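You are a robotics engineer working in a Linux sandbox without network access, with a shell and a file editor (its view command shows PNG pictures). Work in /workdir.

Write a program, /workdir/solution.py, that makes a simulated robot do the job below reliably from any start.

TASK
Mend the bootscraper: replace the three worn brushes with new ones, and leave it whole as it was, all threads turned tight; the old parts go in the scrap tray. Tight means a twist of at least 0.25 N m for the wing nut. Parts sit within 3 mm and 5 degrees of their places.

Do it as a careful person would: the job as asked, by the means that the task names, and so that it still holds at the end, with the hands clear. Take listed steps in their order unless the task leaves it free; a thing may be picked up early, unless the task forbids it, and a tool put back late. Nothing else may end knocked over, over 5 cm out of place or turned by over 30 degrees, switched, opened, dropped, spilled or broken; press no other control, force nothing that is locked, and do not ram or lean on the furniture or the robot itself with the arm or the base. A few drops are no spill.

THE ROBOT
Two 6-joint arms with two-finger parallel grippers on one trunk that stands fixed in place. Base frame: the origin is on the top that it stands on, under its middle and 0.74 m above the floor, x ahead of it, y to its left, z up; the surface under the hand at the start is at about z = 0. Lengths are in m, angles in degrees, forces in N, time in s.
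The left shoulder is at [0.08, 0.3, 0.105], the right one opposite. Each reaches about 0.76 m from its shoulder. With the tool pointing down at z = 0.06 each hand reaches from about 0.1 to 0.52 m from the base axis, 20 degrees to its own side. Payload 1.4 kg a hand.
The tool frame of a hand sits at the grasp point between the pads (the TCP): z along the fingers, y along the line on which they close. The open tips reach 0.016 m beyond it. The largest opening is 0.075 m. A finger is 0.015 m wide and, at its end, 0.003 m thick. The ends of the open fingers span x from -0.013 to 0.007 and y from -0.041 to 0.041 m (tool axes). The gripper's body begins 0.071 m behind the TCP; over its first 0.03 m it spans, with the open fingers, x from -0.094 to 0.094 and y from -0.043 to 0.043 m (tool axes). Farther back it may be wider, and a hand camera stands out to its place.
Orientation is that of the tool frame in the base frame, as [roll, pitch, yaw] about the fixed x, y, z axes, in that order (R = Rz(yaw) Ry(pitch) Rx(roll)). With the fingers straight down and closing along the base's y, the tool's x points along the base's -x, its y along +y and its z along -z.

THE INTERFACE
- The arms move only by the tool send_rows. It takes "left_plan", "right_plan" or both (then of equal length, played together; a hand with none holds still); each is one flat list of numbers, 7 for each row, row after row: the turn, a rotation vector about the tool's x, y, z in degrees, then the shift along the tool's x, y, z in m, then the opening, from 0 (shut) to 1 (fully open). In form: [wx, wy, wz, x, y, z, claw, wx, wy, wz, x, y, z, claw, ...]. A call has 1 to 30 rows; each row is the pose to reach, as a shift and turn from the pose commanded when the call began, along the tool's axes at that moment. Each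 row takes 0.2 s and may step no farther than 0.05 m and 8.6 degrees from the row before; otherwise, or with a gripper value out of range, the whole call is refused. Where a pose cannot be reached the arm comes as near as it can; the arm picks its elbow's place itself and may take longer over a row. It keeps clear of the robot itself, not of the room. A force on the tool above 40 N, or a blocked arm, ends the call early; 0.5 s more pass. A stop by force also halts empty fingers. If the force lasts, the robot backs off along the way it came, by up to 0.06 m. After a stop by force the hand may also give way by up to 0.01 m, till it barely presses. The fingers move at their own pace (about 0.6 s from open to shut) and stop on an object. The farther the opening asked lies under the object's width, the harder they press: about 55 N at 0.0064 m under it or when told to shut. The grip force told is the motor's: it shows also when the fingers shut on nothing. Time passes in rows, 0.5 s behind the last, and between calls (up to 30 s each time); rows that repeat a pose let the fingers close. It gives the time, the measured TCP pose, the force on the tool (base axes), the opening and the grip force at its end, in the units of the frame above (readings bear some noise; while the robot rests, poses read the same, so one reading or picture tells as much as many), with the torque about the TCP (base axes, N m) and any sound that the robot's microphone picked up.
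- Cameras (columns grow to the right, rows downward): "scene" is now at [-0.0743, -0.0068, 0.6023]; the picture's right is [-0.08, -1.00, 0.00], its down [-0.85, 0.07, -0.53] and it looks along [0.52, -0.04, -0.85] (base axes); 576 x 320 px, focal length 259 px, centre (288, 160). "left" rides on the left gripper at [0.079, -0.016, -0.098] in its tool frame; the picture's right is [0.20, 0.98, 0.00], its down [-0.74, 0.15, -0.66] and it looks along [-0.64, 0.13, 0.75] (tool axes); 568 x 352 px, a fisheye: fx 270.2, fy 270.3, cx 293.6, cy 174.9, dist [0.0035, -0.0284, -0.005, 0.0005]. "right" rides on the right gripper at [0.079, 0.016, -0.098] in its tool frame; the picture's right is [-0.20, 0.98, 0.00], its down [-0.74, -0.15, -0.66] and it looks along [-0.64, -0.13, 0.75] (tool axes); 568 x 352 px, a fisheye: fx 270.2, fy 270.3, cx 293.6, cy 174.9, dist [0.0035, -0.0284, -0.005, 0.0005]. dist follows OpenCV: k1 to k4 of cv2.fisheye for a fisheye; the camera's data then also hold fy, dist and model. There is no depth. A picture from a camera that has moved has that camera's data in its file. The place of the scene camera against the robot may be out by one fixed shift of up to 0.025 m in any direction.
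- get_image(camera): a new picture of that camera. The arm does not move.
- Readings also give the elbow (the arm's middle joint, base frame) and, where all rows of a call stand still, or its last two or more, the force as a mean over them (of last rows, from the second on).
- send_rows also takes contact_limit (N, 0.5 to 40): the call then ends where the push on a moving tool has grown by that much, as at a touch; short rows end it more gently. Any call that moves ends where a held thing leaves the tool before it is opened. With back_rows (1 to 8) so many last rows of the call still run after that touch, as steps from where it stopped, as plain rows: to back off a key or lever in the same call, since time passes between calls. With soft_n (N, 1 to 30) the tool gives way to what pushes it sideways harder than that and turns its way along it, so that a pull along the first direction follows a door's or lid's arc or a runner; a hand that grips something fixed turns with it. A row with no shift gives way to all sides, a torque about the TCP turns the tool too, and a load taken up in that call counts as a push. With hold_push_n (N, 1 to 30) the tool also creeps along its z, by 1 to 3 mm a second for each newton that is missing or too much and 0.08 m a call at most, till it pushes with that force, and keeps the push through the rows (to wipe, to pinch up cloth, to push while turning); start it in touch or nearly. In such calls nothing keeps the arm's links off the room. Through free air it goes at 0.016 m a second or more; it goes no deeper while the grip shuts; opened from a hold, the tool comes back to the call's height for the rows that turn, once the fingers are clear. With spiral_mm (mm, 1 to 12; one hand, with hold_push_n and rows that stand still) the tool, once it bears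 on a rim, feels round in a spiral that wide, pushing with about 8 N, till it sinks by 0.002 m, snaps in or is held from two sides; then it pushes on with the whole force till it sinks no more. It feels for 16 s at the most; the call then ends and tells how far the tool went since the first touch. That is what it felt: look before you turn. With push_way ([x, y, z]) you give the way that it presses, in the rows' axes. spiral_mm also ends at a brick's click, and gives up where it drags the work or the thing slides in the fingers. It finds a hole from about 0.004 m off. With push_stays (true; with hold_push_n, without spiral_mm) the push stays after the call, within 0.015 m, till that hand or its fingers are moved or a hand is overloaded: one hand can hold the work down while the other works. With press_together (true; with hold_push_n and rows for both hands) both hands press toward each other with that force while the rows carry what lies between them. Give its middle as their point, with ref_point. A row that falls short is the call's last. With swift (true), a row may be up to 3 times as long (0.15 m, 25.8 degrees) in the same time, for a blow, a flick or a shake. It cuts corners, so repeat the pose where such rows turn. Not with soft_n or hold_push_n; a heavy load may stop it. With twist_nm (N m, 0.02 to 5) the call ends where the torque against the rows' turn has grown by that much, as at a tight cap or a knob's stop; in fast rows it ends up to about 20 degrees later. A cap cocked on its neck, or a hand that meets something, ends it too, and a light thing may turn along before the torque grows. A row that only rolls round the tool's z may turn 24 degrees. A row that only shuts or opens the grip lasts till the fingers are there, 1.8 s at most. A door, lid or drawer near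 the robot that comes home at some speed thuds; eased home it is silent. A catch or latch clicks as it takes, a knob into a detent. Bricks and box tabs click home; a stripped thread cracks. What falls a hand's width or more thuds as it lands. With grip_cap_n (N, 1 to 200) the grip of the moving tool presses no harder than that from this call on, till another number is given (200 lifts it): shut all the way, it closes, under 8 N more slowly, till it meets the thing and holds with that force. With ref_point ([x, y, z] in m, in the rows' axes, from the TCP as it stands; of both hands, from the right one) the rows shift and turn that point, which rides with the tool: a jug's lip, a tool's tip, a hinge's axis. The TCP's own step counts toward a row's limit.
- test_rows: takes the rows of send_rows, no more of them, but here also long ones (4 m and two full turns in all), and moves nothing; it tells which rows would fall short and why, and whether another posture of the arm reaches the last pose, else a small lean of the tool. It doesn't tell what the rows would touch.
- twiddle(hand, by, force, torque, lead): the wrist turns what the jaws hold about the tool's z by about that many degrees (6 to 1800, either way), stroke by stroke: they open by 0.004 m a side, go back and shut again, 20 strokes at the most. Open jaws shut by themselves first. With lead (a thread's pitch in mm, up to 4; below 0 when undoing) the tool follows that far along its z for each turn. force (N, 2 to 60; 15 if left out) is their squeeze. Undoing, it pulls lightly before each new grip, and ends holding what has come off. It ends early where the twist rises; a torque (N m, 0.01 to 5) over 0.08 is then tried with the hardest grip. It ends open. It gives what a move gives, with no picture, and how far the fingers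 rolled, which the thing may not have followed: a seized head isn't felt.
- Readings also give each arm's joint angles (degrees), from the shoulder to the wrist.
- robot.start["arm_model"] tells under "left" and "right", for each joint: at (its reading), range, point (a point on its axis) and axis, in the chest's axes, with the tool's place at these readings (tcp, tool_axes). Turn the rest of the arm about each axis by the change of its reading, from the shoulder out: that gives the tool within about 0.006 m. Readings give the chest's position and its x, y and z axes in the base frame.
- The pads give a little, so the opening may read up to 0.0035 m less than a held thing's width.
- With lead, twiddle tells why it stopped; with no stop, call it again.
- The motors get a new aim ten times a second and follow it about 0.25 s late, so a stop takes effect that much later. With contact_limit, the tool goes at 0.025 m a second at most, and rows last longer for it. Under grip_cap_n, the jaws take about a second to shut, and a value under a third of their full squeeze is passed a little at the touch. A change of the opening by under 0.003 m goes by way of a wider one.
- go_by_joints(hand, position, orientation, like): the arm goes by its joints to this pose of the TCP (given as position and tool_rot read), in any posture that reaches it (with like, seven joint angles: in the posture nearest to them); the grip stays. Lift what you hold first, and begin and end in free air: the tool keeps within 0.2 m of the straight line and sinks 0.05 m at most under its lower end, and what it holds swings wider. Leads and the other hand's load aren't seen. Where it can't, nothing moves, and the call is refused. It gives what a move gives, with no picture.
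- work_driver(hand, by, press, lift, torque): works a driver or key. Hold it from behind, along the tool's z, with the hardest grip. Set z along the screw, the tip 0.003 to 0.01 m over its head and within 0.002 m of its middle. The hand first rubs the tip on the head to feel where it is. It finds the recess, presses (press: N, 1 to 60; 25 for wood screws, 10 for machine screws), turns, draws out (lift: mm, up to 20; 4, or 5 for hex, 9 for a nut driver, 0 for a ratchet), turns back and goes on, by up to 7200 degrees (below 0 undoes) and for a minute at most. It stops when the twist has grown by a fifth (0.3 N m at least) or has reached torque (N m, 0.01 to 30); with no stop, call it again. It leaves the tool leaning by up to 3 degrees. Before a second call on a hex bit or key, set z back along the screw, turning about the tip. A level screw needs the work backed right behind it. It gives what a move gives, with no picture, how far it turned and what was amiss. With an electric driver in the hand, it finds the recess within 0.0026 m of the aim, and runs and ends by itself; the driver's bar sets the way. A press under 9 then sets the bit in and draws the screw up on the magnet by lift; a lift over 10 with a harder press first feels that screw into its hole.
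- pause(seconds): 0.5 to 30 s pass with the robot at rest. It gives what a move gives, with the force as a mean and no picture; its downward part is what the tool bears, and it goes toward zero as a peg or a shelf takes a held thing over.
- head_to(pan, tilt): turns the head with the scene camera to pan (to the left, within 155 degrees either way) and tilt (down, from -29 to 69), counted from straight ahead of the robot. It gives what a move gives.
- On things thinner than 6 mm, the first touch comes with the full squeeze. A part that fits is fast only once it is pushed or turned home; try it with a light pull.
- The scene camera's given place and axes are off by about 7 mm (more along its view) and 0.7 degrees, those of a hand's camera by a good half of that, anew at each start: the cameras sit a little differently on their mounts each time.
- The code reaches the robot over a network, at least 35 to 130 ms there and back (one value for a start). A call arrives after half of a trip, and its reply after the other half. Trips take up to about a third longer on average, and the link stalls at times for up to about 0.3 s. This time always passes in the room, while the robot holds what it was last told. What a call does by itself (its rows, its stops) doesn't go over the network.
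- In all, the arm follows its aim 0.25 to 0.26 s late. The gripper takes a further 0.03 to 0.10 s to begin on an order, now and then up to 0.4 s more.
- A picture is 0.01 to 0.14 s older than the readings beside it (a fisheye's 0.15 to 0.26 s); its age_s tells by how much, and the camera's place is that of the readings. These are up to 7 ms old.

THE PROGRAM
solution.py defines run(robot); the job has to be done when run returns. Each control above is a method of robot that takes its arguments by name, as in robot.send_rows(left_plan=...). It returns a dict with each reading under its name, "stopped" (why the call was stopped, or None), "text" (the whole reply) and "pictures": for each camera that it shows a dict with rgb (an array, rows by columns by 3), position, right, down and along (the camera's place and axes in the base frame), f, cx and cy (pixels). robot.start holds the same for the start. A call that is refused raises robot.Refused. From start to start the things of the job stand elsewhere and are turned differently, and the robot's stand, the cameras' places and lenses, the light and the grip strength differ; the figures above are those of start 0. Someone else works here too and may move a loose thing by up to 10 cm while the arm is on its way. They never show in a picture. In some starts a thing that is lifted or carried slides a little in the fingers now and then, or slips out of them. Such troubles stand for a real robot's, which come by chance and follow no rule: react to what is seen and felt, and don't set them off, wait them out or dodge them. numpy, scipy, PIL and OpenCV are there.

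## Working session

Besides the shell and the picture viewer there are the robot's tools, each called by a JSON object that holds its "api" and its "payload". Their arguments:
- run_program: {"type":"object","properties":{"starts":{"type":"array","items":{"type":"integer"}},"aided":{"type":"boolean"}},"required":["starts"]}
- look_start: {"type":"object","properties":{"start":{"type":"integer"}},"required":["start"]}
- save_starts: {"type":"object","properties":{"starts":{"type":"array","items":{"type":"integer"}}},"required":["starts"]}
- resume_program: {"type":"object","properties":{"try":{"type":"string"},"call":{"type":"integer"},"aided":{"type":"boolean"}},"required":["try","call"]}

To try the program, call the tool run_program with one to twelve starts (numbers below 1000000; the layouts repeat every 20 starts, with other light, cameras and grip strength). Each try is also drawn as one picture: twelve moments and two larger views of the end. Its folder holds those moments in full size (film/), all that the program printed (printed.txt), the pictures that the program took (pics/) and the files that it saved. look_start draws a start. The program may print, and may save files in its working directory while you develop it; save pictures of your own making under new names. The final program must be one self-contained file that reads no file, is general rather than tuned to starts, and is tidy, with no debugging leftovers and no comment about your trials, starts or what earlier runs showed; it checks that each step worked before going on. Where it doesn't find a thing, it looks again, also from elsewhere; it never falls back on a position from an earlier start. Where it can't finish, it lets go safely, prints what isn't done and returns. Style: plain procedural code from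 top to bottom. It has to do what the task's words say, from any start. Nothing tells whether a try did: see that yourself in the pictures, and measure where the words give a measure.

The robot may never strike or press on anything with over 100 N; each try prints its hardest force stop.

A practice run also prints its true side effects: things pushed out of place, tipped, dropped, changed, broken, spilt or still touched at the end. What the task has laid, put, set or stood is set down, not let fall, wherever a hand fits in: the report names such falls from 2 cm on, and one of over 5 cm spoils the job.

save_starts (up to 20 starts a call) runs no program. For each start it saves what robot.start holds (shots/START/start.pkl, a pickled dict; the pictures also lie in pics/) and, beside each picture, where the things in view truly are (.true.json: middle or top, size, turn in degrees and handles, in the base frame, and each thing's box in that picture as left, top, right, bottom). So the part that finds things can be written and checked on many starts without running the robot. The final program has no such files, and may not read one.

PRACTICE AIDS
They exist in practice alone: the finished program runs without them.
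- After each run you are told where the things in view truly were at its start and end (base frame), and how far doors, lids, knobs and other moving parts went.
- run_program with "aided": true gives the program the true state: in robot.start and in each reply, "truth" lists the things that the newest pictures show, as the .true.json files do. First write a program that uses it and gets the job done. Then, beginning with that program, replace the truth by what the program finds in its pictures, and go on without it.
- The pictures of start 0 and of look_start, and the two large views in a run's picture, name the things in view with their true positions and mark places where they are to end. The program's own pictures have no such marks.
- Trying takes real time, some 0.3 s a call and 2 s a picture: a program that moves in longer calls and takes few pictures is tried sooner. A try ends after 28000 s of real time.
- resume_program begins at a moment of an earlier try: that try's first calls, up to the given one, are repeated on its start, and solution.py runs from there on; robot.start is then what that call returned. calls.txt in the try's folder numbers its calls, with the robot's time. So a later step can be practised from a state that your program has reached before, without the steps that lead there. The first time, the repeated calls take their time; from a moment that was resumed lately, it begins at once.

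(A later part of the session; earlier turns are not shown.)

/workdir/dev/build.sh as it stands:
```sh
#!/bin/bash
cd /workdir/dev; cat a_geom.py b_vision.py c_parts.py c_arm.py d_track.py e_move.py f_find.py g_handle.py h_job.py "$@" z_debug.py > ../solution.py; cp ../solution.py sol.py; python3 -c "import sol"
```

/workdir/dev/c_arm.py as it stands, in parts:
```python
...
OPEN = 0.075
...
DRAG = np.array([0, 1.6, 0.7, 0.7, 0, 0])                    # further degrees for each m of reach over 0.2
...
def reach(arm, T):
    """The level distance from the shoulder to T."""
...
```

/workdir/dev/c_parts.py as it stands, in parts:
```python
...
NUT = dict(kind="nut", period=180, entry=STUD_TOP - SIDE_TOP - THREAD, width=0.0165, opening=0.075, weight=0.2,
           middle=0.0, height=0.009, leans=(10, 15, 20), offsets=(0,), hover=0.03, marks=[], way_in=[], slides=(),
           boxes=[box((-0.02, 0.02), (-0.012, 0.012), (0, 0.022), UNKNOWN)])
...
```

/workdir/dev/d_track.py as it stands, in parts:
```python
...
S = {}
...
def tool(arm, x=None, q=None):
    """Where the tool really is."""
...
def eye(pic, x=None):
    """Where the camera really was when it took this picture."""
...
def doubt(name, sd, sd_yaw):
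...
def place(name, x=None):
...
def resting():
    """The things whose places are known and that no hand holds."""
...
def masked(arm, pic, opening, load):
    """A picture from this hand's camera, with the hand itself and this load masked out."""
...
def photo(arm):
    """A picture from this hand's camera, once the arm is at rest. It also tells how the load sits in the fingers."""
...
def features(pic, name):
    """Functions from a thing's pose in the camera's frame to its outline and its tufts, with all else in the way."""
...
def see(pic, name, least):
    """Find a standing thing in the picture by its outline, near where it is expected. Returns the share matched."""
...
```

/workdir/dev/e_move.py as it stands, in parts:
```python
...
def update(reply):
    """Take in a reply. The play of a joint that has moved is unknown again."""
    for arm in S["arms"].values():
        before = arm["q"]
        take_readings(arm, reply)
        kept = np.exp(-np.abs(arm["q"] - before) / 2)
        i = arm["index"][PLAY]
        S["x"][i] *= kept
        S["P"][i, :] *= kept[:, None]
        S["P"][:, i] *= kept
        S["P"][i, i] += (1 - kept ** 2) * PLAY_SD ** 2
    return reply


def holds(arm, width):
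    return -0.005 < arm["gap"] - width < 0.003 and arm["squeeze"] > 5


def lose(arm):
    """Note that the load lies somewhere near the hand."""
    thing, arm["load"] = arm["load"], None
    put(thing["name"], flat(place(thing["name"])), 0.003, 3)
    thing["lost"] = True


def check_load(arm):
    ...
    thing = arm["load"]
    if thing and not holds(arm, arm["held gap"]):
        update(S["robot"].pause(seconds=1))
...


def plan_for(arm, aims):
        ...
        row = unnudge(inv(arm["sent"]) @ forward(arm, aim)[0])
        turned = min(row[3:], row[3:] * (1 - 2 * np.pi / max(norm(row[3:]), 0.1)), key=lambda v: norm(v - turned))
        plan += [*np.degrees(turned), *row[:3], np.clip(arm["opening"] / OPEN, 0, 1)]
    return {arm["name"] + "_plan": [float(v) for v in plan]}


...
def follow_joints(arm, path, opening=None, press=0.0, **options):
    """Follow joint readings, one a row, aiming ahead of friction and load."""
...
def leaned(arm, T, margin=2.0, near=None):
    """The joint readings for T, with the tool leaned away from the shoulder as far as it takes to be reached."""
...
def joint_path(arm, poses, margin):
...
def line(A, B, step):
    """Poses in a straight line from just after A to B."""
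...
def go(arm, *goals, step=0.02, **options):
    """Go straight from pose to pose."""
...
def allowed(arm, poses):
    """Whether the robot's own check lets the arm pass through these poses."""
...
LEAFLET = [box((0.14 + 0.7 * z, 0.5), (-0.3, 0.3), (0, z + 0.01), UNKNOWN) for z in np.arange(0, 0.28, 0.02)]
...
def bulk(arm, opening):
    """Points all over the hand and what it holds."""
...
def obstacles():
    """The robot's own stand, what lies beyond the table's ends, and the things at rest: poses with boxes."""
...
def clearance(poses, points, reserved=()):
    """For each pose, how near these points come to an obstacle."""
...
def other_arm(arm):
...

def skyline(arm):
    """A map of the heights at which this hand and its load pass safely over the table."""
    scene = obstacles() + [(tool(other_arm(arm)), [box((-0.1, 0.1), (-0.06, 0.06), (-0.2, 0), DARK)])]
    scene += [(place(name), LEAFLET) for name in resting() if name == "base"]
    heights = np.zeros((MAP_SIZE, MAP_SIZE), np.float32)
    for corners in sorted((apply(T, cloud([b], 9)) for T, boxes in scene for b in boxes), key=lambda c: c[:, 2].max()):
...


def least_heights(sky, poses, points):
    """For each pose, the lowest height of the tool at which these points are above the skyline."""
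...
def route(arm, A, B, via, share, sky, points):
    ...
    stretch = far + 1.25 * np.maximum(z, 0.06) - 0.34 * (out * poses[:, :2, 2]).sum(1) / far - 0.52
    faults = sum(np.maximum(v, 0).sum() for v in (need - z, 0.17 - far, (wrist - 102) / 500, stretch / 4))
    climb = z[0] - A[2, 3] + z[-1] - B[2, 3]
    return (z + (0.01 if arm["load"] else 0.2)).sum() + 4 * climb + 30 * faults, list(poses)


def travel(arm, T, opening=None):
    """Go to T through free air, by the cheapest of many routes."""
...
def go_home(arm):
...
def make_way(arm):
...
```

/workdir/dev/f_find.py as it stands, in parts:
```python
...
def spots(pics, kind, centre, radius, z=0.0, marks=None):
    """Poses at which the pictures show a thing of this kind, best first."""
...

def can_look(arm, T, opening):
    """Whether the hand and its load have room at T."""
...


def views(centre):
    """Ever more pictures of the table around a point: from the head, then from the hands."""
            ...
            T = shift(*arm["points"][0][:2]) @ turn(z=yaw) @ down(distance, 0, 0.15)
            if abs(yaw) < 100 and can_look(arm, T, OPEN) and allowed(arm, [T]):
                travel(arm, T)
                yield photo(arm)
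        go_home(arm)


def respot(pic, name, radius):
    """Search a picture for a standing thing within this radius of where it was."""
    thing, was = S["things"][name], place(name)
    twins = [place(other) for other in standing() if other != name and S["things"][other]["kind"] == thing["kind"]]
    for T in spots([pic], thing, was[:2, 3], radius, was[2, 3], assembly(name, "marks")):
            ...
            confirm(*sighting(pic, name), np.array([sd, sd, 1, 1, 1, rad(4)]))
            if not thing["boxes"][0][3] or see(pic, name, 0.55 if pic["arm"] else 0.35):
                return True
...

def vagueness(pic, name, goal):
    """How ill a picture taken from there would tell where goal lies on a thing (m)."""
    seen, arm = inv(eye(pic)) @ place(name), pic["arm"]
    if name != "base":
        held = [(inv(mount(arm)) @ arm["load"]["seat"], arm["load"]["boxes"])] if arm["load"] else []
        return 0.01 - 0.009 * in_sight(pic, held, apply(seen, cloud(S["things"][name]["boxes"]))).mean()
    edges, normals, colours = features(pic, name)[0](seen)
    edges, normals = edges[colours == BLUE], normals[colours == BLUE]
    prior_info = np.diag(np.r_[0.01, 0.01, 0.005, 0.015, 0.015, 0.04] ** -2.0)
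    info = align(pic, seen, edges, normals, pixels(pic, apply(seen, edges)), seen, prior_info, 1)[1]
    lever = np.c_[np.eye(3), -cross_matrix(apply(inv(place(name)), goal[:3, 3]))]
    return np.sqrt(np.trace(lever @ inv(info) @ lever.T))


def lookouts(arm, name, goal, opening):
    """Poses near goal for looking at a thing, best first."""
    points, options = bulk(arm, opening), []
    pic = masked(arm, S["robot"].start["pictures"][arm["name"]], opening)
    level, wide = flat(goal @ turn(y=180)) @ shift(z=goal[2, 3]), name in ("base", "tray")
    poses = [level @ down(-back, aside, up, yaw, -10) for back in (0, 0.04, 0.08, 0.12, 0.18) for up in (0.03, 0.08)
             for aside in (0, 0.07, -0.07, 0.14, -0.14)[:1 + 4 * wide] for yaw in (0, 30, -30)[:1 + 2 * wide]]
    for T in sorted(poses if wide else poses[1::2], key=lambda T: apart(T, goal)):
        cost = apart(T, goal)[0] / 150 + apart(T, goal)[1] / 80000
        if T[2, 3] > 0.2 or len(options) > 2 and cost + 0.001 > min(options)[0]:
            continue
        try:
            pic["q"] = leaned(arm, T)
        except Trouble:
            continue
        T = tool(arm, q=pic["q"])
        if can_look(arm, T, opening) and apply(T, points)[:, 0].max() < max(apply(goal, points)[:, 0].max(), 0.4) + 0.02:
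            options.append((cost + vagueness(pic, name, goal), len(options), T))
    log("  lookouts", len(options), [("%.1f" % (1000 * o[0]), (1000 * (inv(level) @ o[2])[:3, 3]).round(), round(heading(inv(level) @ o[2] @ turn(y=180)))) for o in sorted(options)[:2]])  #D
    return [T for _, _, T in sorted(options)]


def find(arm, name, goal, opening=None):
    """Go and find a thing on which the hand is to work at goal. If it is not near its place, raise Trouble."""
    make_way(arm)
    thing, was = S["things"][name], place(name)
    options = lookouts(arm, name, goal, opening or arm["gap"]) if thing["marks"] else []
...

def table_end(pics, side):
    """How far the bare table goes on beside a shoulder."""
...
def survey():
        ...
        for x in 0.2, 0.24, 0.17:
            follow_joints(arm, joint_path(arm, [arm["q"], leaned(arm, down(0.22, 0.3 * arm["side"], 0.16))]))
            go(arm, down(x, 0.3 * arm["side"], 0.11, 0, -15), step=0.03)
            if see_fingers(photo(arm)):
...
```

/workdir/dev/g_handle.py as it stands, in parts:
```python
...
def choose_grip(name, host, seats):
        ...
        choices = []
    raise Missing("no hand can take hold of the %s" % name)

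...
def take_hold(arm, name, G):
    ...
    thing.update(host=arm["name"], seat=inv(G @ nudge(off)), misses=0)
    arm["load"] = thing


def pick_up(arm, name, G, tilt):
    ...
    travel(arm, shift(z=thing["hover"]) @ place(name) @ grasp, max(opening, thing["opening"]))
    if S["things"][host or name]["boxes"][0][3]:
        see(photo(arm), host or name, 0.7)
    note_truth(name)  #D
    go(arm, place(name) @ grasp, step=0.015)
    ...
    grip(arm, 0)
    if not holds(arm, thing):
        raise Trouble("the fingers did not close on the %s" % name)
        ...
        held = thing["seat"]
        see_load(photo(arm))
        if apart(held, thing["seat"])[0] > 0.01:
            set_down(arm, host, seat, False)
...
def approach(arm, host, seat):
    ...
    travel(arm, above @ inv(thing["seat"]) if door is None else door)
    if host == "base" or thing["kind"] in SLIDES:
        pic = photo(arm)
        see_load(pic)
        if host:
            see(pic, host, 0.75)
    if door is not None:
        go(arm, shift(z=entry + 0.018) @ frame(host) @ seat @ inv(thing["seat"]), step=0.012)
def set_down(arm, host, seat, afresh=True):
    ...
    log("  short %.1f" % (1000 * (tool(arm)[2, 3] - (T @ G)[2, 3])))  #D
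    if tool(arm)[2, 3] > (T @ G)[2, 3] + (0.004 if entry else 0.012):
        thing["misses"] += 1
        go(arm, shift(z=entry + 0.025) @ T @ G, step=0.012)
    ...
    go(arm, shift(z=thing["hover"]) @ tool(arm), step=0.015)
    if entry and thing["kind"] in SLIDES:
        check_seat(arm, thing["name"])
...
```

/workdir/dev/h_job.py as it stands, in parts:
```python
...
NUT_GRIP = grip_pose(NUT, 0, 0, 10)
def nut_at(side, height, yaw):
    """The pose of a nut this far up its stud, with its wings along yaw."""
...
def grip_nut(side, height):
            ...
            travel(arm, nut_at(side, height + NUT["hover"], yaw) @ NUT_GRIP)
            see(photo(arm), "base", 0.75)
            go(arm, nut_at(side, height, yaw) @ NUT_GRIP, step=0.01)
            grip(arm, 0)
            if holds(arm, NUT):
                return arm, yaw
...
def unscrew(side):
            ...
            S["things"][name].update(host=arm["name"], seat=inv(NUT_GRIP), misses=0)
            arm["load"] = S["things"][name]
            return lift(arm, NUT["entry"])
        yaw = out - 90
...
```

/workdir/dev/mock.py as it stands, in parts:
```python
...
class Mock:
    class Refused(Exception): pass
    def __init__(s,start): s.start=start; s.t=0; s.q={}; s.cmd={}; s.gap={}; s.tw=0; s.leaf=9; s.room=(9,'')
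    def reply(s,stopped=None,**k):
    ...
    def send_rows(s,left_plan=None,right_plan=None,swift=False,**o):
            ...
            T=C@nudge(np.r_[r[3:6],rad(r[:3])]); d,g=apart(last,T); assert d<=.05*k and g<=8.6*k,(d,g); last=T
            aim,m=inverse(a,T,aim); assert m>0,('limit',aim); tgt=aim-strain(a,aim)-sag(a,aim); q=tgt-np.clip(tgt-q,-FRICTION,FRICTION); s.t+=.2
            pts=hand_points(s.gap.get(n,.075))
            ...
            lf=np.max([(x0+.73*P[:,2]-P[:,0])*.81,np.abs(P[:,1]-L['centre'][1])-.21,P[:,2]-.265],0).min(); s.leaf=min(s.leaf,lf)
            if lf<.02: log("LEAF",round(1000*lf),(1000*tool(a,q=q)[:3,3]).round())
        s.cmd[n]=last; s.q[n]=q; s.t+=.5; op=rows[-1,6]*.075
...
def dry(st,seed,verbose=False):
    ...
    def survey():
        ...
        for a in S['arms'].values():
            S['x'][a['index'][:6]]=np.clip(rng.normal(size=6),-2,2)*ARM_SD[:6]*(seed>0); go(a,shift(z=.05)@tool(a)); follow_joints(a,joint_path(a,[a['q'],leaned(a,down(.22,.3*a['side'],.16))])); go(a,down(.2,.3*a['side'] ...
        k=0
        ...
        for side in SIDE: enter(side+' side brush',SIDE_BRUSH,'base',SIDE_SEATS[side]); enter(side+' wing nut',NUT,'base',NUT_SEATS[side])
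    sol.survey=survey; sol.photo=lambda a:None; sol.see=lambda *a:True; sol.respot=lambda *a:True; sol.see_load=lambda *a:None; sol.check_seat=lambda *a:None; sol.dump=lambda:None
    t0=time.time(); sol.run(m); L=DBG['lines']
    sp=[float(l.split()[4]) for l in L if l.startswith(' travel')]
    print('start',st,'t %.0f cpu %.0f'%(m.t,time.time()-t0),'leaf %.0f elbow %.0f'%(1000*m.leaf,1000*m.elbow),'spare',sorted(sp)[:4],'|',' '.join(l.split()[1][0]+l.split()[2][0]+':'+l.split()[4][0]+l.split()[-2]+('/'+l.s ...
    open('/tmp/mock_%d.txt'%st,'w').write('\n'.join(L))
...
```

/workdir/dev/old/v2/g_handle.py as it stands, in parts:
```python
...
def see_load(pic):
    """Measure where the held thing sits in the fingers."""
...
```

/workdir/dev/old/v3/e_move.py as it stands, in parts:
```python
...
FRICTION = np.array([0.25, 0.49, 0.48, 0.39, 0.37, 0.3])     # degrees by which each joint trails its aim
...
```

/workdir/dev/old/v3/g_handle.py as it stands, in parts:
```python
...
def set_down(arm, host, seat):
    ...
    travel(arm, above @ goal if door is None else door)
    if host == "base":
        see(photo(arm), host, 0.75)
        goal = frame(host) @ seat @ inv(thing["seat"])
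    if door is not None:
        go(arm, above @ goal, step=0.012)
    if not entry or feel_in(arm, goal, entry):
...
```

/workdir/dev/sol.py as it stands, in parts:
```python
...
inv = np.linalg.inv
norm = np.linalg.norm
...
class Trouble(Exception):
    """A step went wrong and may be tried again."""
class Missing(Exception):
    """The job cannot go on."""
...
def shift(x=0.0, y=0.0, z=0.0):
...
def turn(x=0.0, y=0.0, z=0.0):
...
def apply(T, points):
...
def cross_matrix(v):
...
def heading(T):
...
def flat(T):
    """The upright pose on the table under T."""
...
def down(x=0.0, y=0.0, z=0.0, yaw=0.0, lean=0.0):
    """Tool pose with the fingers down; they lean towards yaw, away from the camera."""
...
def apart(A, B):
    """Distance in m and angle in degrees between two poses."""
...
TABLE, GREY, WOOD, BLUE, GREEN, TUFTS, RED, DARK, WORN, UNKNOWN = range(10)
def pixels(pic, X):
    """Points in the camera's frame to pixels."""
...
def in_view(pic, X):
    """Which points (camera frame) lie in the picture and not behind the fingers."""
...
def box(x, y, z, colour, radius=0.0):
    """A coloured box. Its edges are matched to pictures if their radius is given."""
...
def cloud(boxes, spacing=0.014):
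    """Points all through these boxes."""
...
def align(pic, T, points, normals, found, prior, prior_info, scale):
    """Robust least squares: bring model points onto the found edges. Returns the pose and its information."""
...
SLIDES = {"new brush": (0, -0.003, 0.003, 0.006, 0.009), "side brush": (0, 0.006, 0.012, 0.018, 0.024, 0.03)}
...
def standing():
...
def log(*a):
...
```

```bash
cd /workdir/dev; python3 - <<'E'
def sub(f,a,b,n=1):
    s=open(f).read(); assert s.count(a)>=1,(f,a); open(f,'w').write(s.replace(a,b) if n==0 else s.replace(a,b,n))
def between(f,a,b,new):
    s=open(f).read(); i=s.index(a); j=s.index(b,i) if b else len(s); open(f,'w').write(s[:i]+new+s[j:])
between('e_move.py','def holds(','def lose(','''def holds(arm, width, play=0.004):
    return abs(arm["gap"] - width) < play and arm["squeeze"] > 5


''')
sub('e_move.py','holds(arm, arm["held gap"])','holds(arm, arm["held gap"], 0.0025)',0)
between('f_find.py','def can_look(','def views(','''def can_look(arm, T, sky, points):
    """Whether these points of the hand and its load have room at T."""
    return 0.15 < reach(arm, T) < 0.55 and least_heights(sky, [T], points)[0] < T[2, 3] + 0.005


''')
sub('f_find.py','can_look(arm, T, OPEN) and','can_look(arm, T, skyline(arm), bulk(arm, OPEN)) and')
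sub('f_find.py','''    twins = [place(other) for other in standing() if other != name and S["things"][other]["kind"] == thing["kind"]]''',
'''    twins = [place(other) for other in resting() if other != name and S["things"][other]["kind"] == thing["kind"]]''')
sub('f_find.py','''            if not thing["boxes"][0][3] or see(pic, name, 0.55 if pic["arm"] else 0.35):''','''            if not thing["boxes"][0][3] or see(pic, name, least) >= least:''')
sub('f_find.py','''    thing, was = S["things"][name], place(name)
    twins''','''    thing, was, least = S["things"][name], place(name), 0.55 if pic["arm"] else 0.35
    twins''')
between('f_find.py','def vagueness(','def table_end(','''def vagueness(pic, name, goal):
    """How ill a picture taken from there would tell where goal lies on a thing (m)."""
    seen = inv(eye(pic)) @ place(name)
    if name != "base":
        return 0.01 - 0.009 * in_view(pic, apply(seen, cloud(S["things"][name]["boxes"]))).mean()
    edges, normals, colours = features(pic, name)[0](seen)
    edges, normals = edges[colours == BLUE], normals[colours == BLUE]
    prior_info = np.diag(np.r_[0.01, 0.01, 0.005, 0.015, 0.015, 0.04] ** -2.0)
    info = align(pic, seen, edges, normals, pixels(pic, apply(seen, edges)), seen, prior_info, 1)[1]
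    lever = np.c_[np.eye(3), -cross_matrix(apply(inv(place(name)), goal[:3, 3]))]
    return np.sqrt(np.trace(lever @ inv(info) @ lever.T))


def lookouts(arm, name, goal, opening):
    """Poses near goal for looking at a thing, best first. A load is kept level and low."""
    sky, points, options = skyline(arm), bulk(arm, opening), []
    pic = masked(arm, S["robot"].start["pictures"][arm["name"]], opening, arm["load"])
    level, wide = flat(goal @ turn(y=180)) @ shift(z=goal[2, 3]), name in ("base", "tray")
    hand = inv(level) @ goal if arm["load"] else down(lean=-10)
    poses = [level @ shift(-back, aside, up) @ turn(z=yaw) @ hand for back in (0, 0.04, 0.08, 0.12, 0.18)
             for up in (0.08, 0.04)[:1 + wide] for aside in (0, 0.07, -0.07, 0.14, -0.14)[:1 + 4 * wide]
             for yaw in (0, 30, -30)[:1 + 2 * wide]]
    costs = [apart(T, goal)[0] / 150 + apart(T, goal)[1] / 80000 + bool(arm["load"]) * (T - goal)[2, 3] / 40 for T in poses]
    for k in np.argsort(costs):
        if poses[k][2, 3] > 0.2 or len(options) > 2 and costs[k] + 0.001 > min(options)[0]:
            continue
        try:
            pic["q"] = leaned(arm, poses[k])
        except Trouble:
            continue
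        T = tool(arm, q=pic["q"])
        if can_look(arm, T, sky, points):
            options.append((costs[k] + vagueness(pic, name, goal), len(options), T))
    log("  lookouts", len(options), [("%.1f" % (1000 * o[0]), (1000 * (inv(level) @ o[2])[:3, 3]).round(), round(heading(inv(level) @ o[2] @ turn(y=180)))) for o in sorted(options)[:2]])  #D
    return [T for _, _, T in sorted(options)]


def find(arm, name, goal, opening=None):
    """Go and find a thing on which the hand is to work at goal. If it is not near its place, raise Trouble."""
    make_way(arm)
    thing, was = S["things"][name], place(name)
    options = lookouts(arm, name, goal, opening or arm["gap"]) if thing["marks"] else []
    options, looks = options[:12] + [shift(z=thing.get("hover", 0.08)) @ goal], 0
    for T in options:
        if looks < 2 and (T is options[-1] or allowed(arm, [T])):
            travel(arm, T, opening)
            pic, looks = photo(arm), looks + 1
            if name == "base" and see(pic, name, 0.65) >= 0.65 or respot(pic, name, 0.05) or respot(pic, name, 0.2):
                break
    else:
        if "width" in thing:
            thing["lost"] = True
        elif not any(respot(other, name, 0.25) for other in views(was[:2, 3])):
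            raise Missing("the %s is nowhere to be seen" % name)
        raise Trouble("the %s was not at its place" % name)
    distance, degrees = apart(was, place(name))
    if distance > 0.025 or degrees > (12 if thing["marks"] else 35):
        raise Trouble("the %s was not at its place" % name)


def check_place(arm, name):
    """Take a last look from close by, and raise Trouble if the thing is no longer where it was found."""
    pic, was = photo(arm), place(name)
    if S["things"][name]["boxes"][0][3]:
        there = see(pic, name, 0.7) > (0.35 if name == "base" else 0.5)
    else:
        there = any(apart(T, was)[0] < 0.015 for T in spots([pic], S["things"][name], was[:2, 3], 0.03, was[2, 3]))
    if not there:
        doubt(name, 0.01, 5)
        raise Trouble("the %s has been moved" % name)


''')
sub('f_find.py','''            follow_joints(arm, joint_path(arm, [arm["q"], leaned(arm, down(0.22, 0.3 * arm["side"], 0.16))]))
''','''            travel(arm, down(0.22, 0.3 * arm["side"], 0.16))
''')
# ---- handling
sub('g_handle.py','''    arm["load"] = thing
''','''    arm.update({"load": thing, "held gap": arm["gap"]})
''')
sub('g_handle.py','''    if S["things"][host or name]["boxes"][0][3]:
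        see(photo(arm), host or name, 0.7)
''','''    if host != "tray" and (host or thing["marks"]):
        check_place(arm, host or name)
''')
sub('g_handle.py','if not holds(arm, thing):','if not holds(arm, thing["width"] - 0.001):')
sub('g_handle.py','''        see_load(photo(arm))
''','''        photo(arm)
''')
sub('g_handle.py','''    if host == "base" or thing["kind"] in SLIDES:
        pic = photo(arm)
        see_load(pic)
        if host:
            see(pic, host, 0.75)
''','''    if host == "base":
        check_place(arm, host)
    elif thing["slides"]:
        photo(arm)
''')
sub('g_handle.py','''    if tool(arm)[2, 3] > (T @ G)[2, 3] + (0.004 if entry else 0.012):
''','''    if thing["slides"] and tool(arm)[2, 3] > (T @ G)[2, 3] + 0.003:
        photo(arm)
    if place(thing["name"])[2, 3] > T[2, 3] + (0.004 if entry else 0.022):
''')
sub('g_handle.py','''    if entry and thing["kind"] in SLIDES:''','''    if entry and thing["slides"]:''')
sub('g_handle.py','''    raise Missing("no hand can take hold of the %s" % name)''','''    for arm in S["arms"].values():
        go_home(arm)
    raise Trouble("no hand can take hold of the %s" % name)''')
sub('h_job.py','holds(arm, NUT)','holds(arm, NUT["width"] - 0.001)',0)
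sub('h_job.py','''            see(photo(arm), "base", 0.75)
            go(arm, nut_at(side, height, yaw) @ NUT_GRIP, step=0.01)''','''            check_place(arm, "base")
            go(arm, nut_at(side, height, yaw) @ NUT_GRIP, step=0.01)''')
sub('h_job.py','''            arm["load"] = S["things"][name]
''','''            arm.update({"load": S["things"][name], "held gap": arm["gap"]})
''')
sub('mock.py',"follow_joints(a,joint_path(a,[a['q'],leaned(a,down(.22,.3*a['side'],.16))]))","travel(a,down(.22,.3*a['side'],.16))")
sub('mock.py',"sol.see=lambda *a:True; sol.respot=lambda *a:True; sol.see_load=lambda *a:None;","sol.see=lambda *a:1.; sol.respot=lambda *a:True; sol.check_place=lambda *a:None;")
sub('mock.py',"sp=[float(l.split()[4]) for l in L if l.startswith(' travel')]","sp=[-float(l.split()[6]) for l in L if l.startswith(' travel')]")
sub('mock.py',"            if lf<.02:","""            cl=clearance([tool(a,q=q)],pts)[0] if sys._getframe(4).f_code.co_name=='travel' else 1
            if cl<.006: log('CLOSE',round(1000*cl),(1000*tool(a,q=q)[:3,3]).round())
            if a['load'] and sys._getframe(4).f_code.co_name=='travel': s.h.setdefault(a['load']['kind'],[]).append(P[:,2].min())
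            if lf<.02:""")
sub('mock.py',"s.room=(9,'')","s.h={}")
sub('mock.py',"'spare',sorted(sp)[:4],","'lack',sorted(sp)[:3],'close',sorted(int(l.split()[1]) for l in L if l.startswith('CLOSE'))[:3],{k[:4]:(len(v),round(1000*np.mean(v)),round(1000*np.max(v))) for k,v in m.h.items()},")
E
cat > x5.py <<'E'
MAX_TROUBLES=8
MAX_TIME=1400
def search(name):
    raise KeyboardInterrupt
E
./build.sh x5.py; nproc; time python3 mock.py 0 0
```

```text
2Traceback (most recent call last):
  File "/workdir/dev/mock.py", line 78, in <module>
    ims=[dry(int(st),int(sys.argv[1])) for st in sys.argv[2:]]
         ~~~^^^^^^^^^^^^^^^^^^^^^^^^^^
  File "/workdir/dev/mock.py", line 60, in dry
    t0=time.time(); sol.run(m); L=DBG['lines']
                    ~~~~~~~^^^
  File "/workdir/dev/sol.py", line 1705, in run
    _run(Counted(robot))
    ~~~~^^^^^^^^^^^^^^^^
  File "/workdir/dev/sol.py", line 1611, in run
    survey()
    ~~~~~~^^
  File "/workdir/dev/mock.py", line 50, in survey
    S['x'][a['index'][:6]]=np.clip(rng.normal(size=6),-2,2)*ARM_SD[:6]*(seed>0); go(a,shift(z=.05)@tool(a)); travel(a,down(.22,.3*a['side'],.16)); go(a,down(.2,.3*a['side'],.11,0,-15)); go_home(a)
                                                                                                             ~~~~~~^^^^^^^^^^^^^^^^^^^^^^^^^^^^^^
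  File "/workdir/dev/sol.py", line 1041, in travel
    rise = line(A, poses[0], 0.03) * (poses[0][2, 3] > A[2, 3] + 0.003)
           ~~~~~~~~~~~~~~~~~~~~~~~~^~~~~~~~~~~~~~~~~~~~~~~~~~~~~~~~~~~~
TypeError: can't multiply sequence by non-int of type 'numpy.bool'

real	0m0.793s
user	0m0.951s
sys	0m0.032s
```

```bash
cd /workdir/dev; python3 - <<'E'
def sub(f,a,b,n=1):
    s=open(f).read(); assert s.count(a)>=1,(f,a); open(f,'w').write(s.replace(a,b) if n==0 else s.replace(a,b,n))
sub('e_move.py','''            rise = line(A, poses[0], 0.03) * (poses[0][2, 3] > A[2, 3] + 0.003)
            try:
                path = joint_path(arm, rise + poses[1:-1] + poses[-1:] * (len(poses) > 1) + line(poses[-1], T, 0.03), 2)
''','''            rise = line(A, poses[0], 0.03) if poses[0][2, 3] > A[2, 3] + 0.003 else []
            try:
                path = joint_path(arm, rise + poses[1:] + line(poses[-1], T, 0.03), 2)
''')
sub('mock.py',"sol.dump=lambda:None","sol.dump=lambda:None; sol.check_load=lambda a:None")
E
./build.sh x5.py; time python3 mock.py 0 0; grep -E "STEP|travel|CLOSE|LEAF|GRIP" /tmp/mock_0.txt | cut -c1-90 | head -150
```

```text
Trying again: the fingers did not get down beside the left side brush
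Trying again: the fingers did not get down beside the left side brush
Trying again: the fingers did not get down beside the left side brush
Trying again: the fingers did not get down beside the left side brush
Trying again: the fingers did not get down beside the left side brush
Trying again: the fingers did not get down beside the left side brush
Trying again: the fingers did not get down beside the left side brush
Trying again: the fingers did not get down beside the left side brush
Trying again: the fingers did not get down beside the left side brush
start 0 t 326 cpu 36 leaf 42 elbow 130 lack [-0.0, -0.0, -0.0] close [] {'nut': (27, 53, 123), 'side': (46, 58, 121), 'worn': (102, 58, 121), 'new ': (89, 59, 193)} | rs:r15 ls:r15 wb:r10 wb:r10 wb:r10 nb:l10 nb:r10 nb:r20 nb:l10 ls:r15 ls:r15 ls:r15 ls:r15 ls:r15 ls:r15 ls:r15 ls:r15 ls:r15 ['TROUBLE the fingers did not get down beside the left side brush', 'TROUBLE the fingers did not get down beside the left side brush', 'TROUBLE the fingers did not get down beside the left side brush']
 travel cost 2.83 top 160 lack 0 rows 7
 travel cost 3.30 top 150 lack 0 rows 5
 travel cost 2.84 top 160 lack 0 rows 7
 travel cost 4.06 top 150 lack 0 rows 10
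STEP 1 call 8 unscrew ('right',) cpu 2
 travel cost 4.86 top 146 lack 0 rows 14
 travel cost 2.71 top 136 lack 0 rows 8
STEP 2 call 20 bring ('right wing nut',) cpu 5
 travel cost 1.45 top 142 lack 0 rows 18
STEP 3 call 26 bring ('right side brush',) cpu 6
GRIP right side brush right [ 0.004 -0.016  0.046] lean 15 0
 travel cost 3.04 top 148 lack 0 rows 12
 travel cost 1.94 top 122 lack 0 rows 6
 travel cost 2.76 top 166 lack 0 rows 26
STEP 4 call 39 unscrew ('left',) cpu 9
 travel cost 8.46 top 146 lack 0 rows 28
 travel cost 5.10 top 141 lack 0 rows 13
STEP 5 call 51 bring ('left wing nut',) cpu 14
 travel cost 1.81 top 141 lack 0 rows 9
STEP 6 call 57 bring ('left side brush',) cpu 14
GRIP left side brush right [-0.004 -0.016  0.046] lean 15 0
 travel cost 7.00 top 148 lack 0 rows 22
 travel cost 1.73 top 135 lack 0 rows 4
 travel cost 2.87 top 166 lack 0 rows 19
STEP 7 call 70 bring ('worn brush 1', 'tray') cpu 16
GRIP worn brush 1 right [-0.003  0.     0.02 ] lean 10 0
 travel cost 4.37 top 132 lack 0 rows 15
 travel cost 1.30 top 100 lack 0 rows 4
 travel cost 2.82 top 103 lack 0 rows 28
 travel cost 0.78 top 89 lack 0 rows 5
STEP 8 call 84 bring ('worn brush 2', 'tray') cpu 19
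GRIP worn brush 2 right [-0.003  0.     0.02 ] lean 10 0
 travel cost 8.28 top 108 lack 0 rows 29
 travel cost 1.30 top 100 lack 0 rows 4
 travel cost 2.61 top 141 lack 0 rows 30
 travel cost 0.57 top 77 lack 0 rows 6
STEP 9 call 99 bring ('worn brush 3', 'tray') cpu 21
GRIP worn brush 3 right [-0.003  0.     0.02 ] lean 10 0
 travel cost 7.94 top 108 lack 0 rows 27
 travel cost 1.81 top 100 lack 0 rows 4
 travel cost 2.58 top 140 lack 0 rows 28
 travel cost 0.48 top 76 lack 0 rows 5
STEP 10 call 113 bring ('new brush 1', 'base') cpu 24
 travel cost 2.64 top 150 lack 0 rows 10
GRIP new brush 1 left [ 0.003 -0.     0.02 ] lean 10 0
 travel cost 4.51 top 125 lack 0 rows 11
 travel cost 1.32 top 100 lack 0 rows 5
 travel cost 0.77 top 42 lack 0 rows 15
 travel cost 6.03 top 150 lack 0 rows 18
GRIP new brush 1 right [-0.003  0.     0.02 ] lean 10 0
 travel cost 6.36 top 119 lack 0 rows 21
 travel cost 1.33 top 100 lack 0 rows 5
 travel cost 0.89 top 79 lack 0 rows 13
 travel cost 0.73 top 75 lack 0 rows 7
STEP 11 call 143 bring ('new brush 2', 'base') cpu 28
GRIP new brush 2 right [ 0.04 -0.    0.02] lean 20 0
 travel cost 3.23 top 100 lack 0 rows 12
 travel cost 2.06 top 100 lack 0 rows 5
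 travel cost 16.14 top 220 lack 0 rows 21
 travel cost 0.44 top 69 lack 0 rows 5
STEP 12 call 159 bring ('new brush 3', 'base') cpu 30
 travel cost 6.32 top 150 lack 0 rows 21
GRIP new brush 3 left [ 0.038 -0.     0.02 ] lean 10 0
 travel cost 3.97 top 125 lack 0 rows 10
 travel cost 0.00 top 84 lack 0 rows 2
 travel cost 1.95 top 148 lack 0 rows 20
 travel cost 0.42 top 75 lack 0 rows 5
STEP 13 call 175 bring ('left side brush', 'base') cpu 32
 travel cost 6.00 top 150 lack 0 rows 17
GRIP left side brush right [-0.004 -0.016  0.046] lean 15 0
 travel cost 2.76 top 126 lack 0 rows 8
 travel cost 1.30 top 100 lack 0 rows 4
GRIP left side brush right [-0.004 -0.016  0.046] lean 15 0
 travel cost 1.70 top 126 lack 0 rows 6
 travel cost 1.30 top 100 lack 0 rows 4
GRIP left side brush right [-0.004 -0.016  0.046] lean 15 0
 travel cost 1.70 top 126 lack 0 rows 6
 travel cost 1.30 top 100 lack 0 rows 4
GRIP left side brush right [-0.004 -0.016  0.046] lean 15 0
 travel cost 1.70 top 126 lack 0 rows 6
 travel cost 1.30 top 100 lack 0 rows 4
GRIP left side brush right [-0.004 -0.016  0.046] lean 15 0
 travel cost 1.70 top 126 lack 0 rows 6
 travel cost 1.30 top 100 lack 0 rows 4
GRIP left side brush right [-0.004 -0.016  0.046] lean 15 0
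 travel cost 1.70 top 126 lack 0 rows 6
 travel cost 1.30 top 100 lack 0 rows 4
GRIP left side brush right [-0.004 -0.016  0.046] lean 15 0
 travel cost 1.70 top 126 lack 0 rows 6
 travel cost 1.30 top 100 lack 0 rows 4
GRIP left side brush right [-0.004 -0.016  0.046] lean 15 0
 travel cost 1.70 top 126 lack 0 rows 6
 travel cost 1.30 top 100 lack 0 rows 4
GRIP left side brush right [-0.004 -0.016  0.046] lean 15 0
 travel cost 1.70 top 126 lack 0 rows 6
 travel cost 1.30 top 100 lack 0 rows 4
real	0m36.524s
user	0m36.392s
sys	0m0.312s
```

```bash
cd /workdir/dev; awk '/^STEP 13 /,/^TROUBLE/' /tmp/mock_0.txt | cut -c1-200 | head -24;  awk '/^STEP 11 /,/^STEP 12/' /tmp/mock_0.txt | grep -v TRUE | cut -c1-150
```

```text
STEP 13 call 175 bring ('left side brush', 'base') cpu 32
 travel cost 6.00 top 150 lack 0 rows 17
t270 c176 l [200.1 332.2 149.6] yaw 12.8 z [-0.1  0. ] lag [ 0.4  0.5  0.6 -0.6 -0.1  0.3] F [0 0 0] Mz 0.6 gap 52.0 0   
  TEST [ 333. -589.   46.] every row is in reach
GRIP left side brush right [-0.004 -0.016  0.046] lean 15 0
  lookouts 3 [('1.9', array([-40.,   0.,  80.]), -1), ('2.1', array([-80.,   0.,  80.]), 0)]
  TEST [ 293. -589.  126.] every row is in reach
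 travel cost 2.76 top 126 lack 0 rows 8
t273 c179 r [ 292.2 -589.6  117.4] yaw -0.3 z [-6.1 -2.6] lag [-1.1 -1.1  2.9 -2.7 -2.  -0.4] F [0 0 0] Mz 0.6 gap 75.0 0   
 travel cost 1.30 top 100 lack 0 rows 4
t274 c180 r [ 332.6 -589.1   90.9] yaw -0.0 z [16.2  0.6] lag [-0.3  0.4  1.2 -1.3 -1.2  0. ] F [0 0 0] Mz 0.6 gap 75.0 0   
t275 c181 r [ 333.7 -587.9   36.7] yaw -0.1 z [15.7  1.1] lag [-0.8 -0.3  0.7 -1.2 -2.  -0.6] F [0 0 0] Mz 0.6 gap 75.0 0   
    off [ 0.8  1.  -9.5] [ 1.1 -1.   0. ]
TROUBLE the fingers did not get down beside the left side brush
STEP 11 call 143 bring ('new brush 2', 'base') cpu 28
  TEST [316. 171.  20.] every row is in reach
GRIP new brush 2 right [ 0.04 -0.    0.02] lean 20 0
  lookouts 3 [('2.0', array([-40.,   0.,  80.]), 0), ('2.1', array([-80.,   0.,  80.]), 0)]
  TEST [318. 131. 100.] every row is in reach
 travel cost 3.23 top 100 lack 0 rows 12
t219 c146 r [317.1 130.8  99.1] yaw 92.4 z [13.6 11.4] lag [-0.2 -2.4  3.  -2.  -0.  -0.4] F [0 0 0] Mz 0.6 gap 75.0 0   
 travel cost 2.06 top 100 lack 0 rows 5
t221 c147 r [316.4 171.9  77.1] yaw 93.7 z [ 2.5 24.7] lag [ 0.6 -1.2  2.  -1.4  0.9  0.3] F [0 0 0] Mz 0.6 gap 75.0 0   
t222 c148 r [316.4 171.5  19.5] yaw 92.3 z [-0.2 19.8] lag [ 0.5 -2.2  3.  -2.3  0.8 -0.5] F [0 0 0] Mz 0.6 gap 75.0 0   
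    off [ 0.1  0.1 -0.2] [ 0.3 -0.6  0.1]
t223 c149 r [316.4 171.5  19.5] yaw 92.3 z [-0.2 19.8] lag [ 0.5 -2.2  3.  -2.3  0.8 -0.5] F [0 0 0] Mz 0.6 gap 40.0 50   
t224 c150 r [316.1 170.9  31.5] yaw 92.4 z [-0.1 20. ] lag [ 0.4 -1.8  3.9 -2.2  0.6 -0.4] F [0 0 0] Mz 0.6 gap 40.0 50   
    off [-0.3 -0.6 -3. ] [ 0.1 -0.1 -0. ]
  lookouts 4 [('2.7', array([-0., 70., 40.]), -30), ('3.0', array([-40.,  70.,  40.]), 0)]
  TEST [ 315. -148.   81.] every row is in reach
 travel cost 16.14 top 220 lack 0 rows 21
t229 c152 r [ 314.8 -147.7   80.6] yaw 60.3 z [10.5 17.7] lag [ 0.3 -1.3  2.  -1.3  0.4  0.2] F [0 0 0] Mz 0.6 gap 40.0 50   
 travel cost 0.44 top 69 lack 0 rows 5
t231 c153 r [ 345.6 -147.2   58.2] yaw 90.4 z [ 0.7 20.4] lag [ 0.3 -1.1  0.6 -0.6  0.4  0.2] F [0 0 0] Mz 0.6 gap 40.0 50   
t232 c154 r [ 385.3 -147.2   59.2] yaw 90.3 z [ 0.6 20.4] lag [ 0.3 -1.2  1.8 -1.5  0.4  0.3] F [0 0 0] Mz 0.6 gap 40.0 50   
    off [ 0.3  0.3 -0.3] [ 0.6 -0.7  0.1]
t237 c155 r [ 383.2 -147.6   28.1] yaw 90.1 z [ 0.9 20.5] lag [-0.  -1.3  2.  -1.8  0.3  0.3] F [0 0 0] Mz 0.6 gap 40.0 50   
    off [ 1.2 -1.  -0.3] [ 0.7 -0.9 -0.2]
t237 c156 r [ 380.3 -149.8   18.6] yaw 89.8 z [-0.7 19.5] lag [-0.4 -1.2  1.9 -1.9 -0.6  0.3] F [0 0 0] Mz 0.6 gap 40.0 50   
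    off [-4.7 -2.2 -8.9] [-0.3  0.7  0. ]
  short -8.9
t238 c157 r [ 382.4 -148.9   18.7] yaw 89.9 z [-0.2 19.7] lag [-0.4 -0.8  0.8 -1.2 -0.5  0.3] F [0 0 0] Mz 0.6 gap 40.0 50   
    off [ 2.   0.9 -0.4] [ 0.2 -0.5 -0. ]
t239 c158 r [ 382.4 -148.9   18.7] yaw 89.9 z [-0.2 19.7] lag [-0.4 -0.8  0.8 -1.2 -0.5  0.3] F [0 0 0] Mz 0.6 gap 52.0 0   
t240 c159 r [ 382.6 -148.8   71.3] yaw 90.5 z [ 1.2 20.3] lag [-0.4 -0.7  2.1 -2.1 -0.5  0.3] F [0 0 0] Mz 0.6 gap 52.0 0   
    off [0.2 0.1 2.6] [ 0.6 -1.5  0. ]
STEP 12 call 159 bring ('new brush 3', 'base') cpu 30
```

View /workdir/pics/m.png

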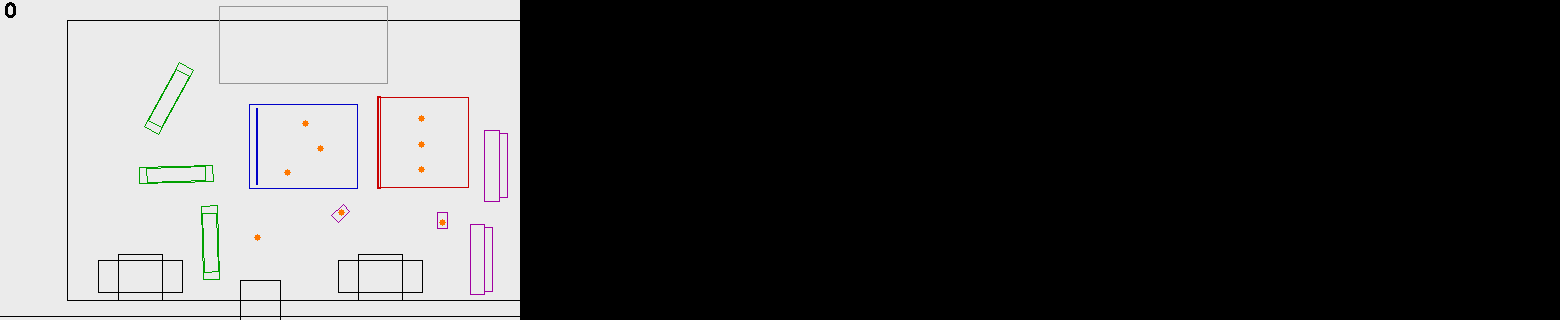

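```bash
cd /workdir/dev; cat > ed.py <<'E'
def sub(f,a,b,n=1):
    s=open(f).read(); assert s.count(a)>=1,(f,a); open(f,'w').write(s.replace(a,b) if n==0 else s.replace(a,b,n))
def between(f,a,b,new):
    s=open(f).read(); i=s.index(a); j=s.index(b,i) if b else len(s); open(f,'w').write(s[:i]+new+s[j:])
E
python3 - <<'E'
from ed import *
sub('e_move.py','''        turned = min(row[3:], row[3:] * (1 - 2 * np.pi / max(norm(row[3:]), 0.1)), key=lambda v: norm(v - turned))
''','''        turned = row[3:] * (1 - 2 * np.pi / norm(row[3:])) if norm(row[3:] - turned) > np.pi else row[3:]
''')
sub('e_move.py','''    scene = obstacles() + [(tool(other_arm(arm)), [box((-0.1, 0.1), (-0.06, 0.06), (-0.2, 0), DARK)])]
    scene += [(place(name), LEAFLET) for name in resting() if name == "base"]
''','''    scene = obstacles() + [(place(name), LEAFLET) for name in resting() if name == "base"]
''')
sub('e_move.py','def skyline(arm):\n    """A map of the heights at which this hand and its load pass safely over the table."""','def skyline():\n    """A map of the heights at which a hand and its load pass safely over the table."""')
sub('e_move.py','skyline(arm)','skyline()',0); sub('f_find.py','skyline(arm)','skyline()',0)
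sub('e_move.py','''    faults = sum(np.maximum(v, 0).sum() for v in (need - z, 0.17 - far, (wrist - 102) / 500, stretch / 4))
''','''    crowding = 0.2 - norm(poses[:, :2, 3] - other_arm(arm)["read"][:2, 3], axis=1)
    faults = sum(np.maximum(v, 0).sum() for v in (need - z, 0.17 - far, (wrist - 102) / 500, stretch / 4, crowding))
''')
sub('mock.py','q=tgt-np.clip(tgt-q,-FRICTION,FRICTION)','fr=FRICTION+DRAG*(reach(a,T)-.2); q=tgt-np.clip(tgt-q,-fr,fr)')
E
./build.sh x5.py; (python3 mock.py 1 0 2 3 > /tmp/a.txt &  python3 mock.py 1 4 5 15 > /tmp/b.txt; wait); cat /tmp/a.txt /tmp/b.txt
```

```text
start 0 t 402 cpu 51 leaf 42 elbow 129 lack [-0.0, -0.0, -0.0] close [] {'nut': (58, 70, 139), 'side': (98, 72, 139), 'worn': (95, 60, 118), 'new ': (84, 44, 132)} | rs:r15 ls:r15 wb:r10 wb:r10 wb:r10 nb:l10 nb:r10 nb:r20 nb:l10 ls:r15 lw:r10 rs:r15 rw:r10 []
start 2 t 406 cpu 39 leaf 27 elbow 264 lack [-0.0, -0.0, -0.0] close [] {'nut': (85, 58, 139), 'side': (73, 74, 139), 'worn': (73, 63, 86), 'new ': (74, 45, 70)} | rs:r15 ls:l15 wb:r10 wb:r10 wb:r10 nb:l10 nb:r10 nb:l10 nb:l10 ls:l15 lw:l10 rs:r15 rw:r10 []
start 3 t 390 cpu 40 leaf 50 elbow 334 lack [-2.0, -0.0, -0.0] close [3, 3, 5] {'nut': (52, 80, 139), 'side': (73, 83, 139), 'worn': (59, 60, 121), 'new ': (108, 65, 121)} | rs:l15 ls:l15 wb:r20 wb:l10 wb:l10 nb:l10 nb:l10 nb:l10/5 ls:l15 lw:l10 rs:l15 rw:l10 []
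start 4 t 409 cpu 42 leaf 2 elbow 281 lack [-2.0, -0.0, -0.0] close [] {'nut': (69, 65, 139), 'side': (75, 81, 139), 'worn': (66, 59, 121), 'new ': (95, 47, 105)} | rs:l15 ls:l15 wb:r10 wb:r10 wb:l10 wb:r10 nb:l10 nb:l10 nb:l20 ls:l15 lw:l10 rs:l15 rw:r10 []
start 5 t 397 cpu 38 leaf 42 elbow 188 lack [-0.0, -0.0, -0.0] close [] {'nut': (70, 67, 139), 'side': (77, 78, 139), 'worn': (69, 74, 121), 'new ': (72, 56, 149)} | rs:r15 ls:l15 wb:r10 wb:r10 wb:r10 nb:l10 nb:r10 nb:l10 nb:l10 ls:l15 lw:l10 rs:r15 rw:r10 []
start 15 t 409 cpu 51 leaf 25 elbow 130 lack [-2.0, -1.0, -0.0] close [] {'nut': (89, 70, 139), 'side': (82, 79, 139), 'worn': (87, 59, 121), 'new ': (84, 67, 189)} | rs:r15 ls:r15 wb:r10 wb:r10 wb:r10 nb:l10 nb:r10 nb:r10 nb:l10 ls:r15 lw:r10 rs:r15 rw:r10 []
```

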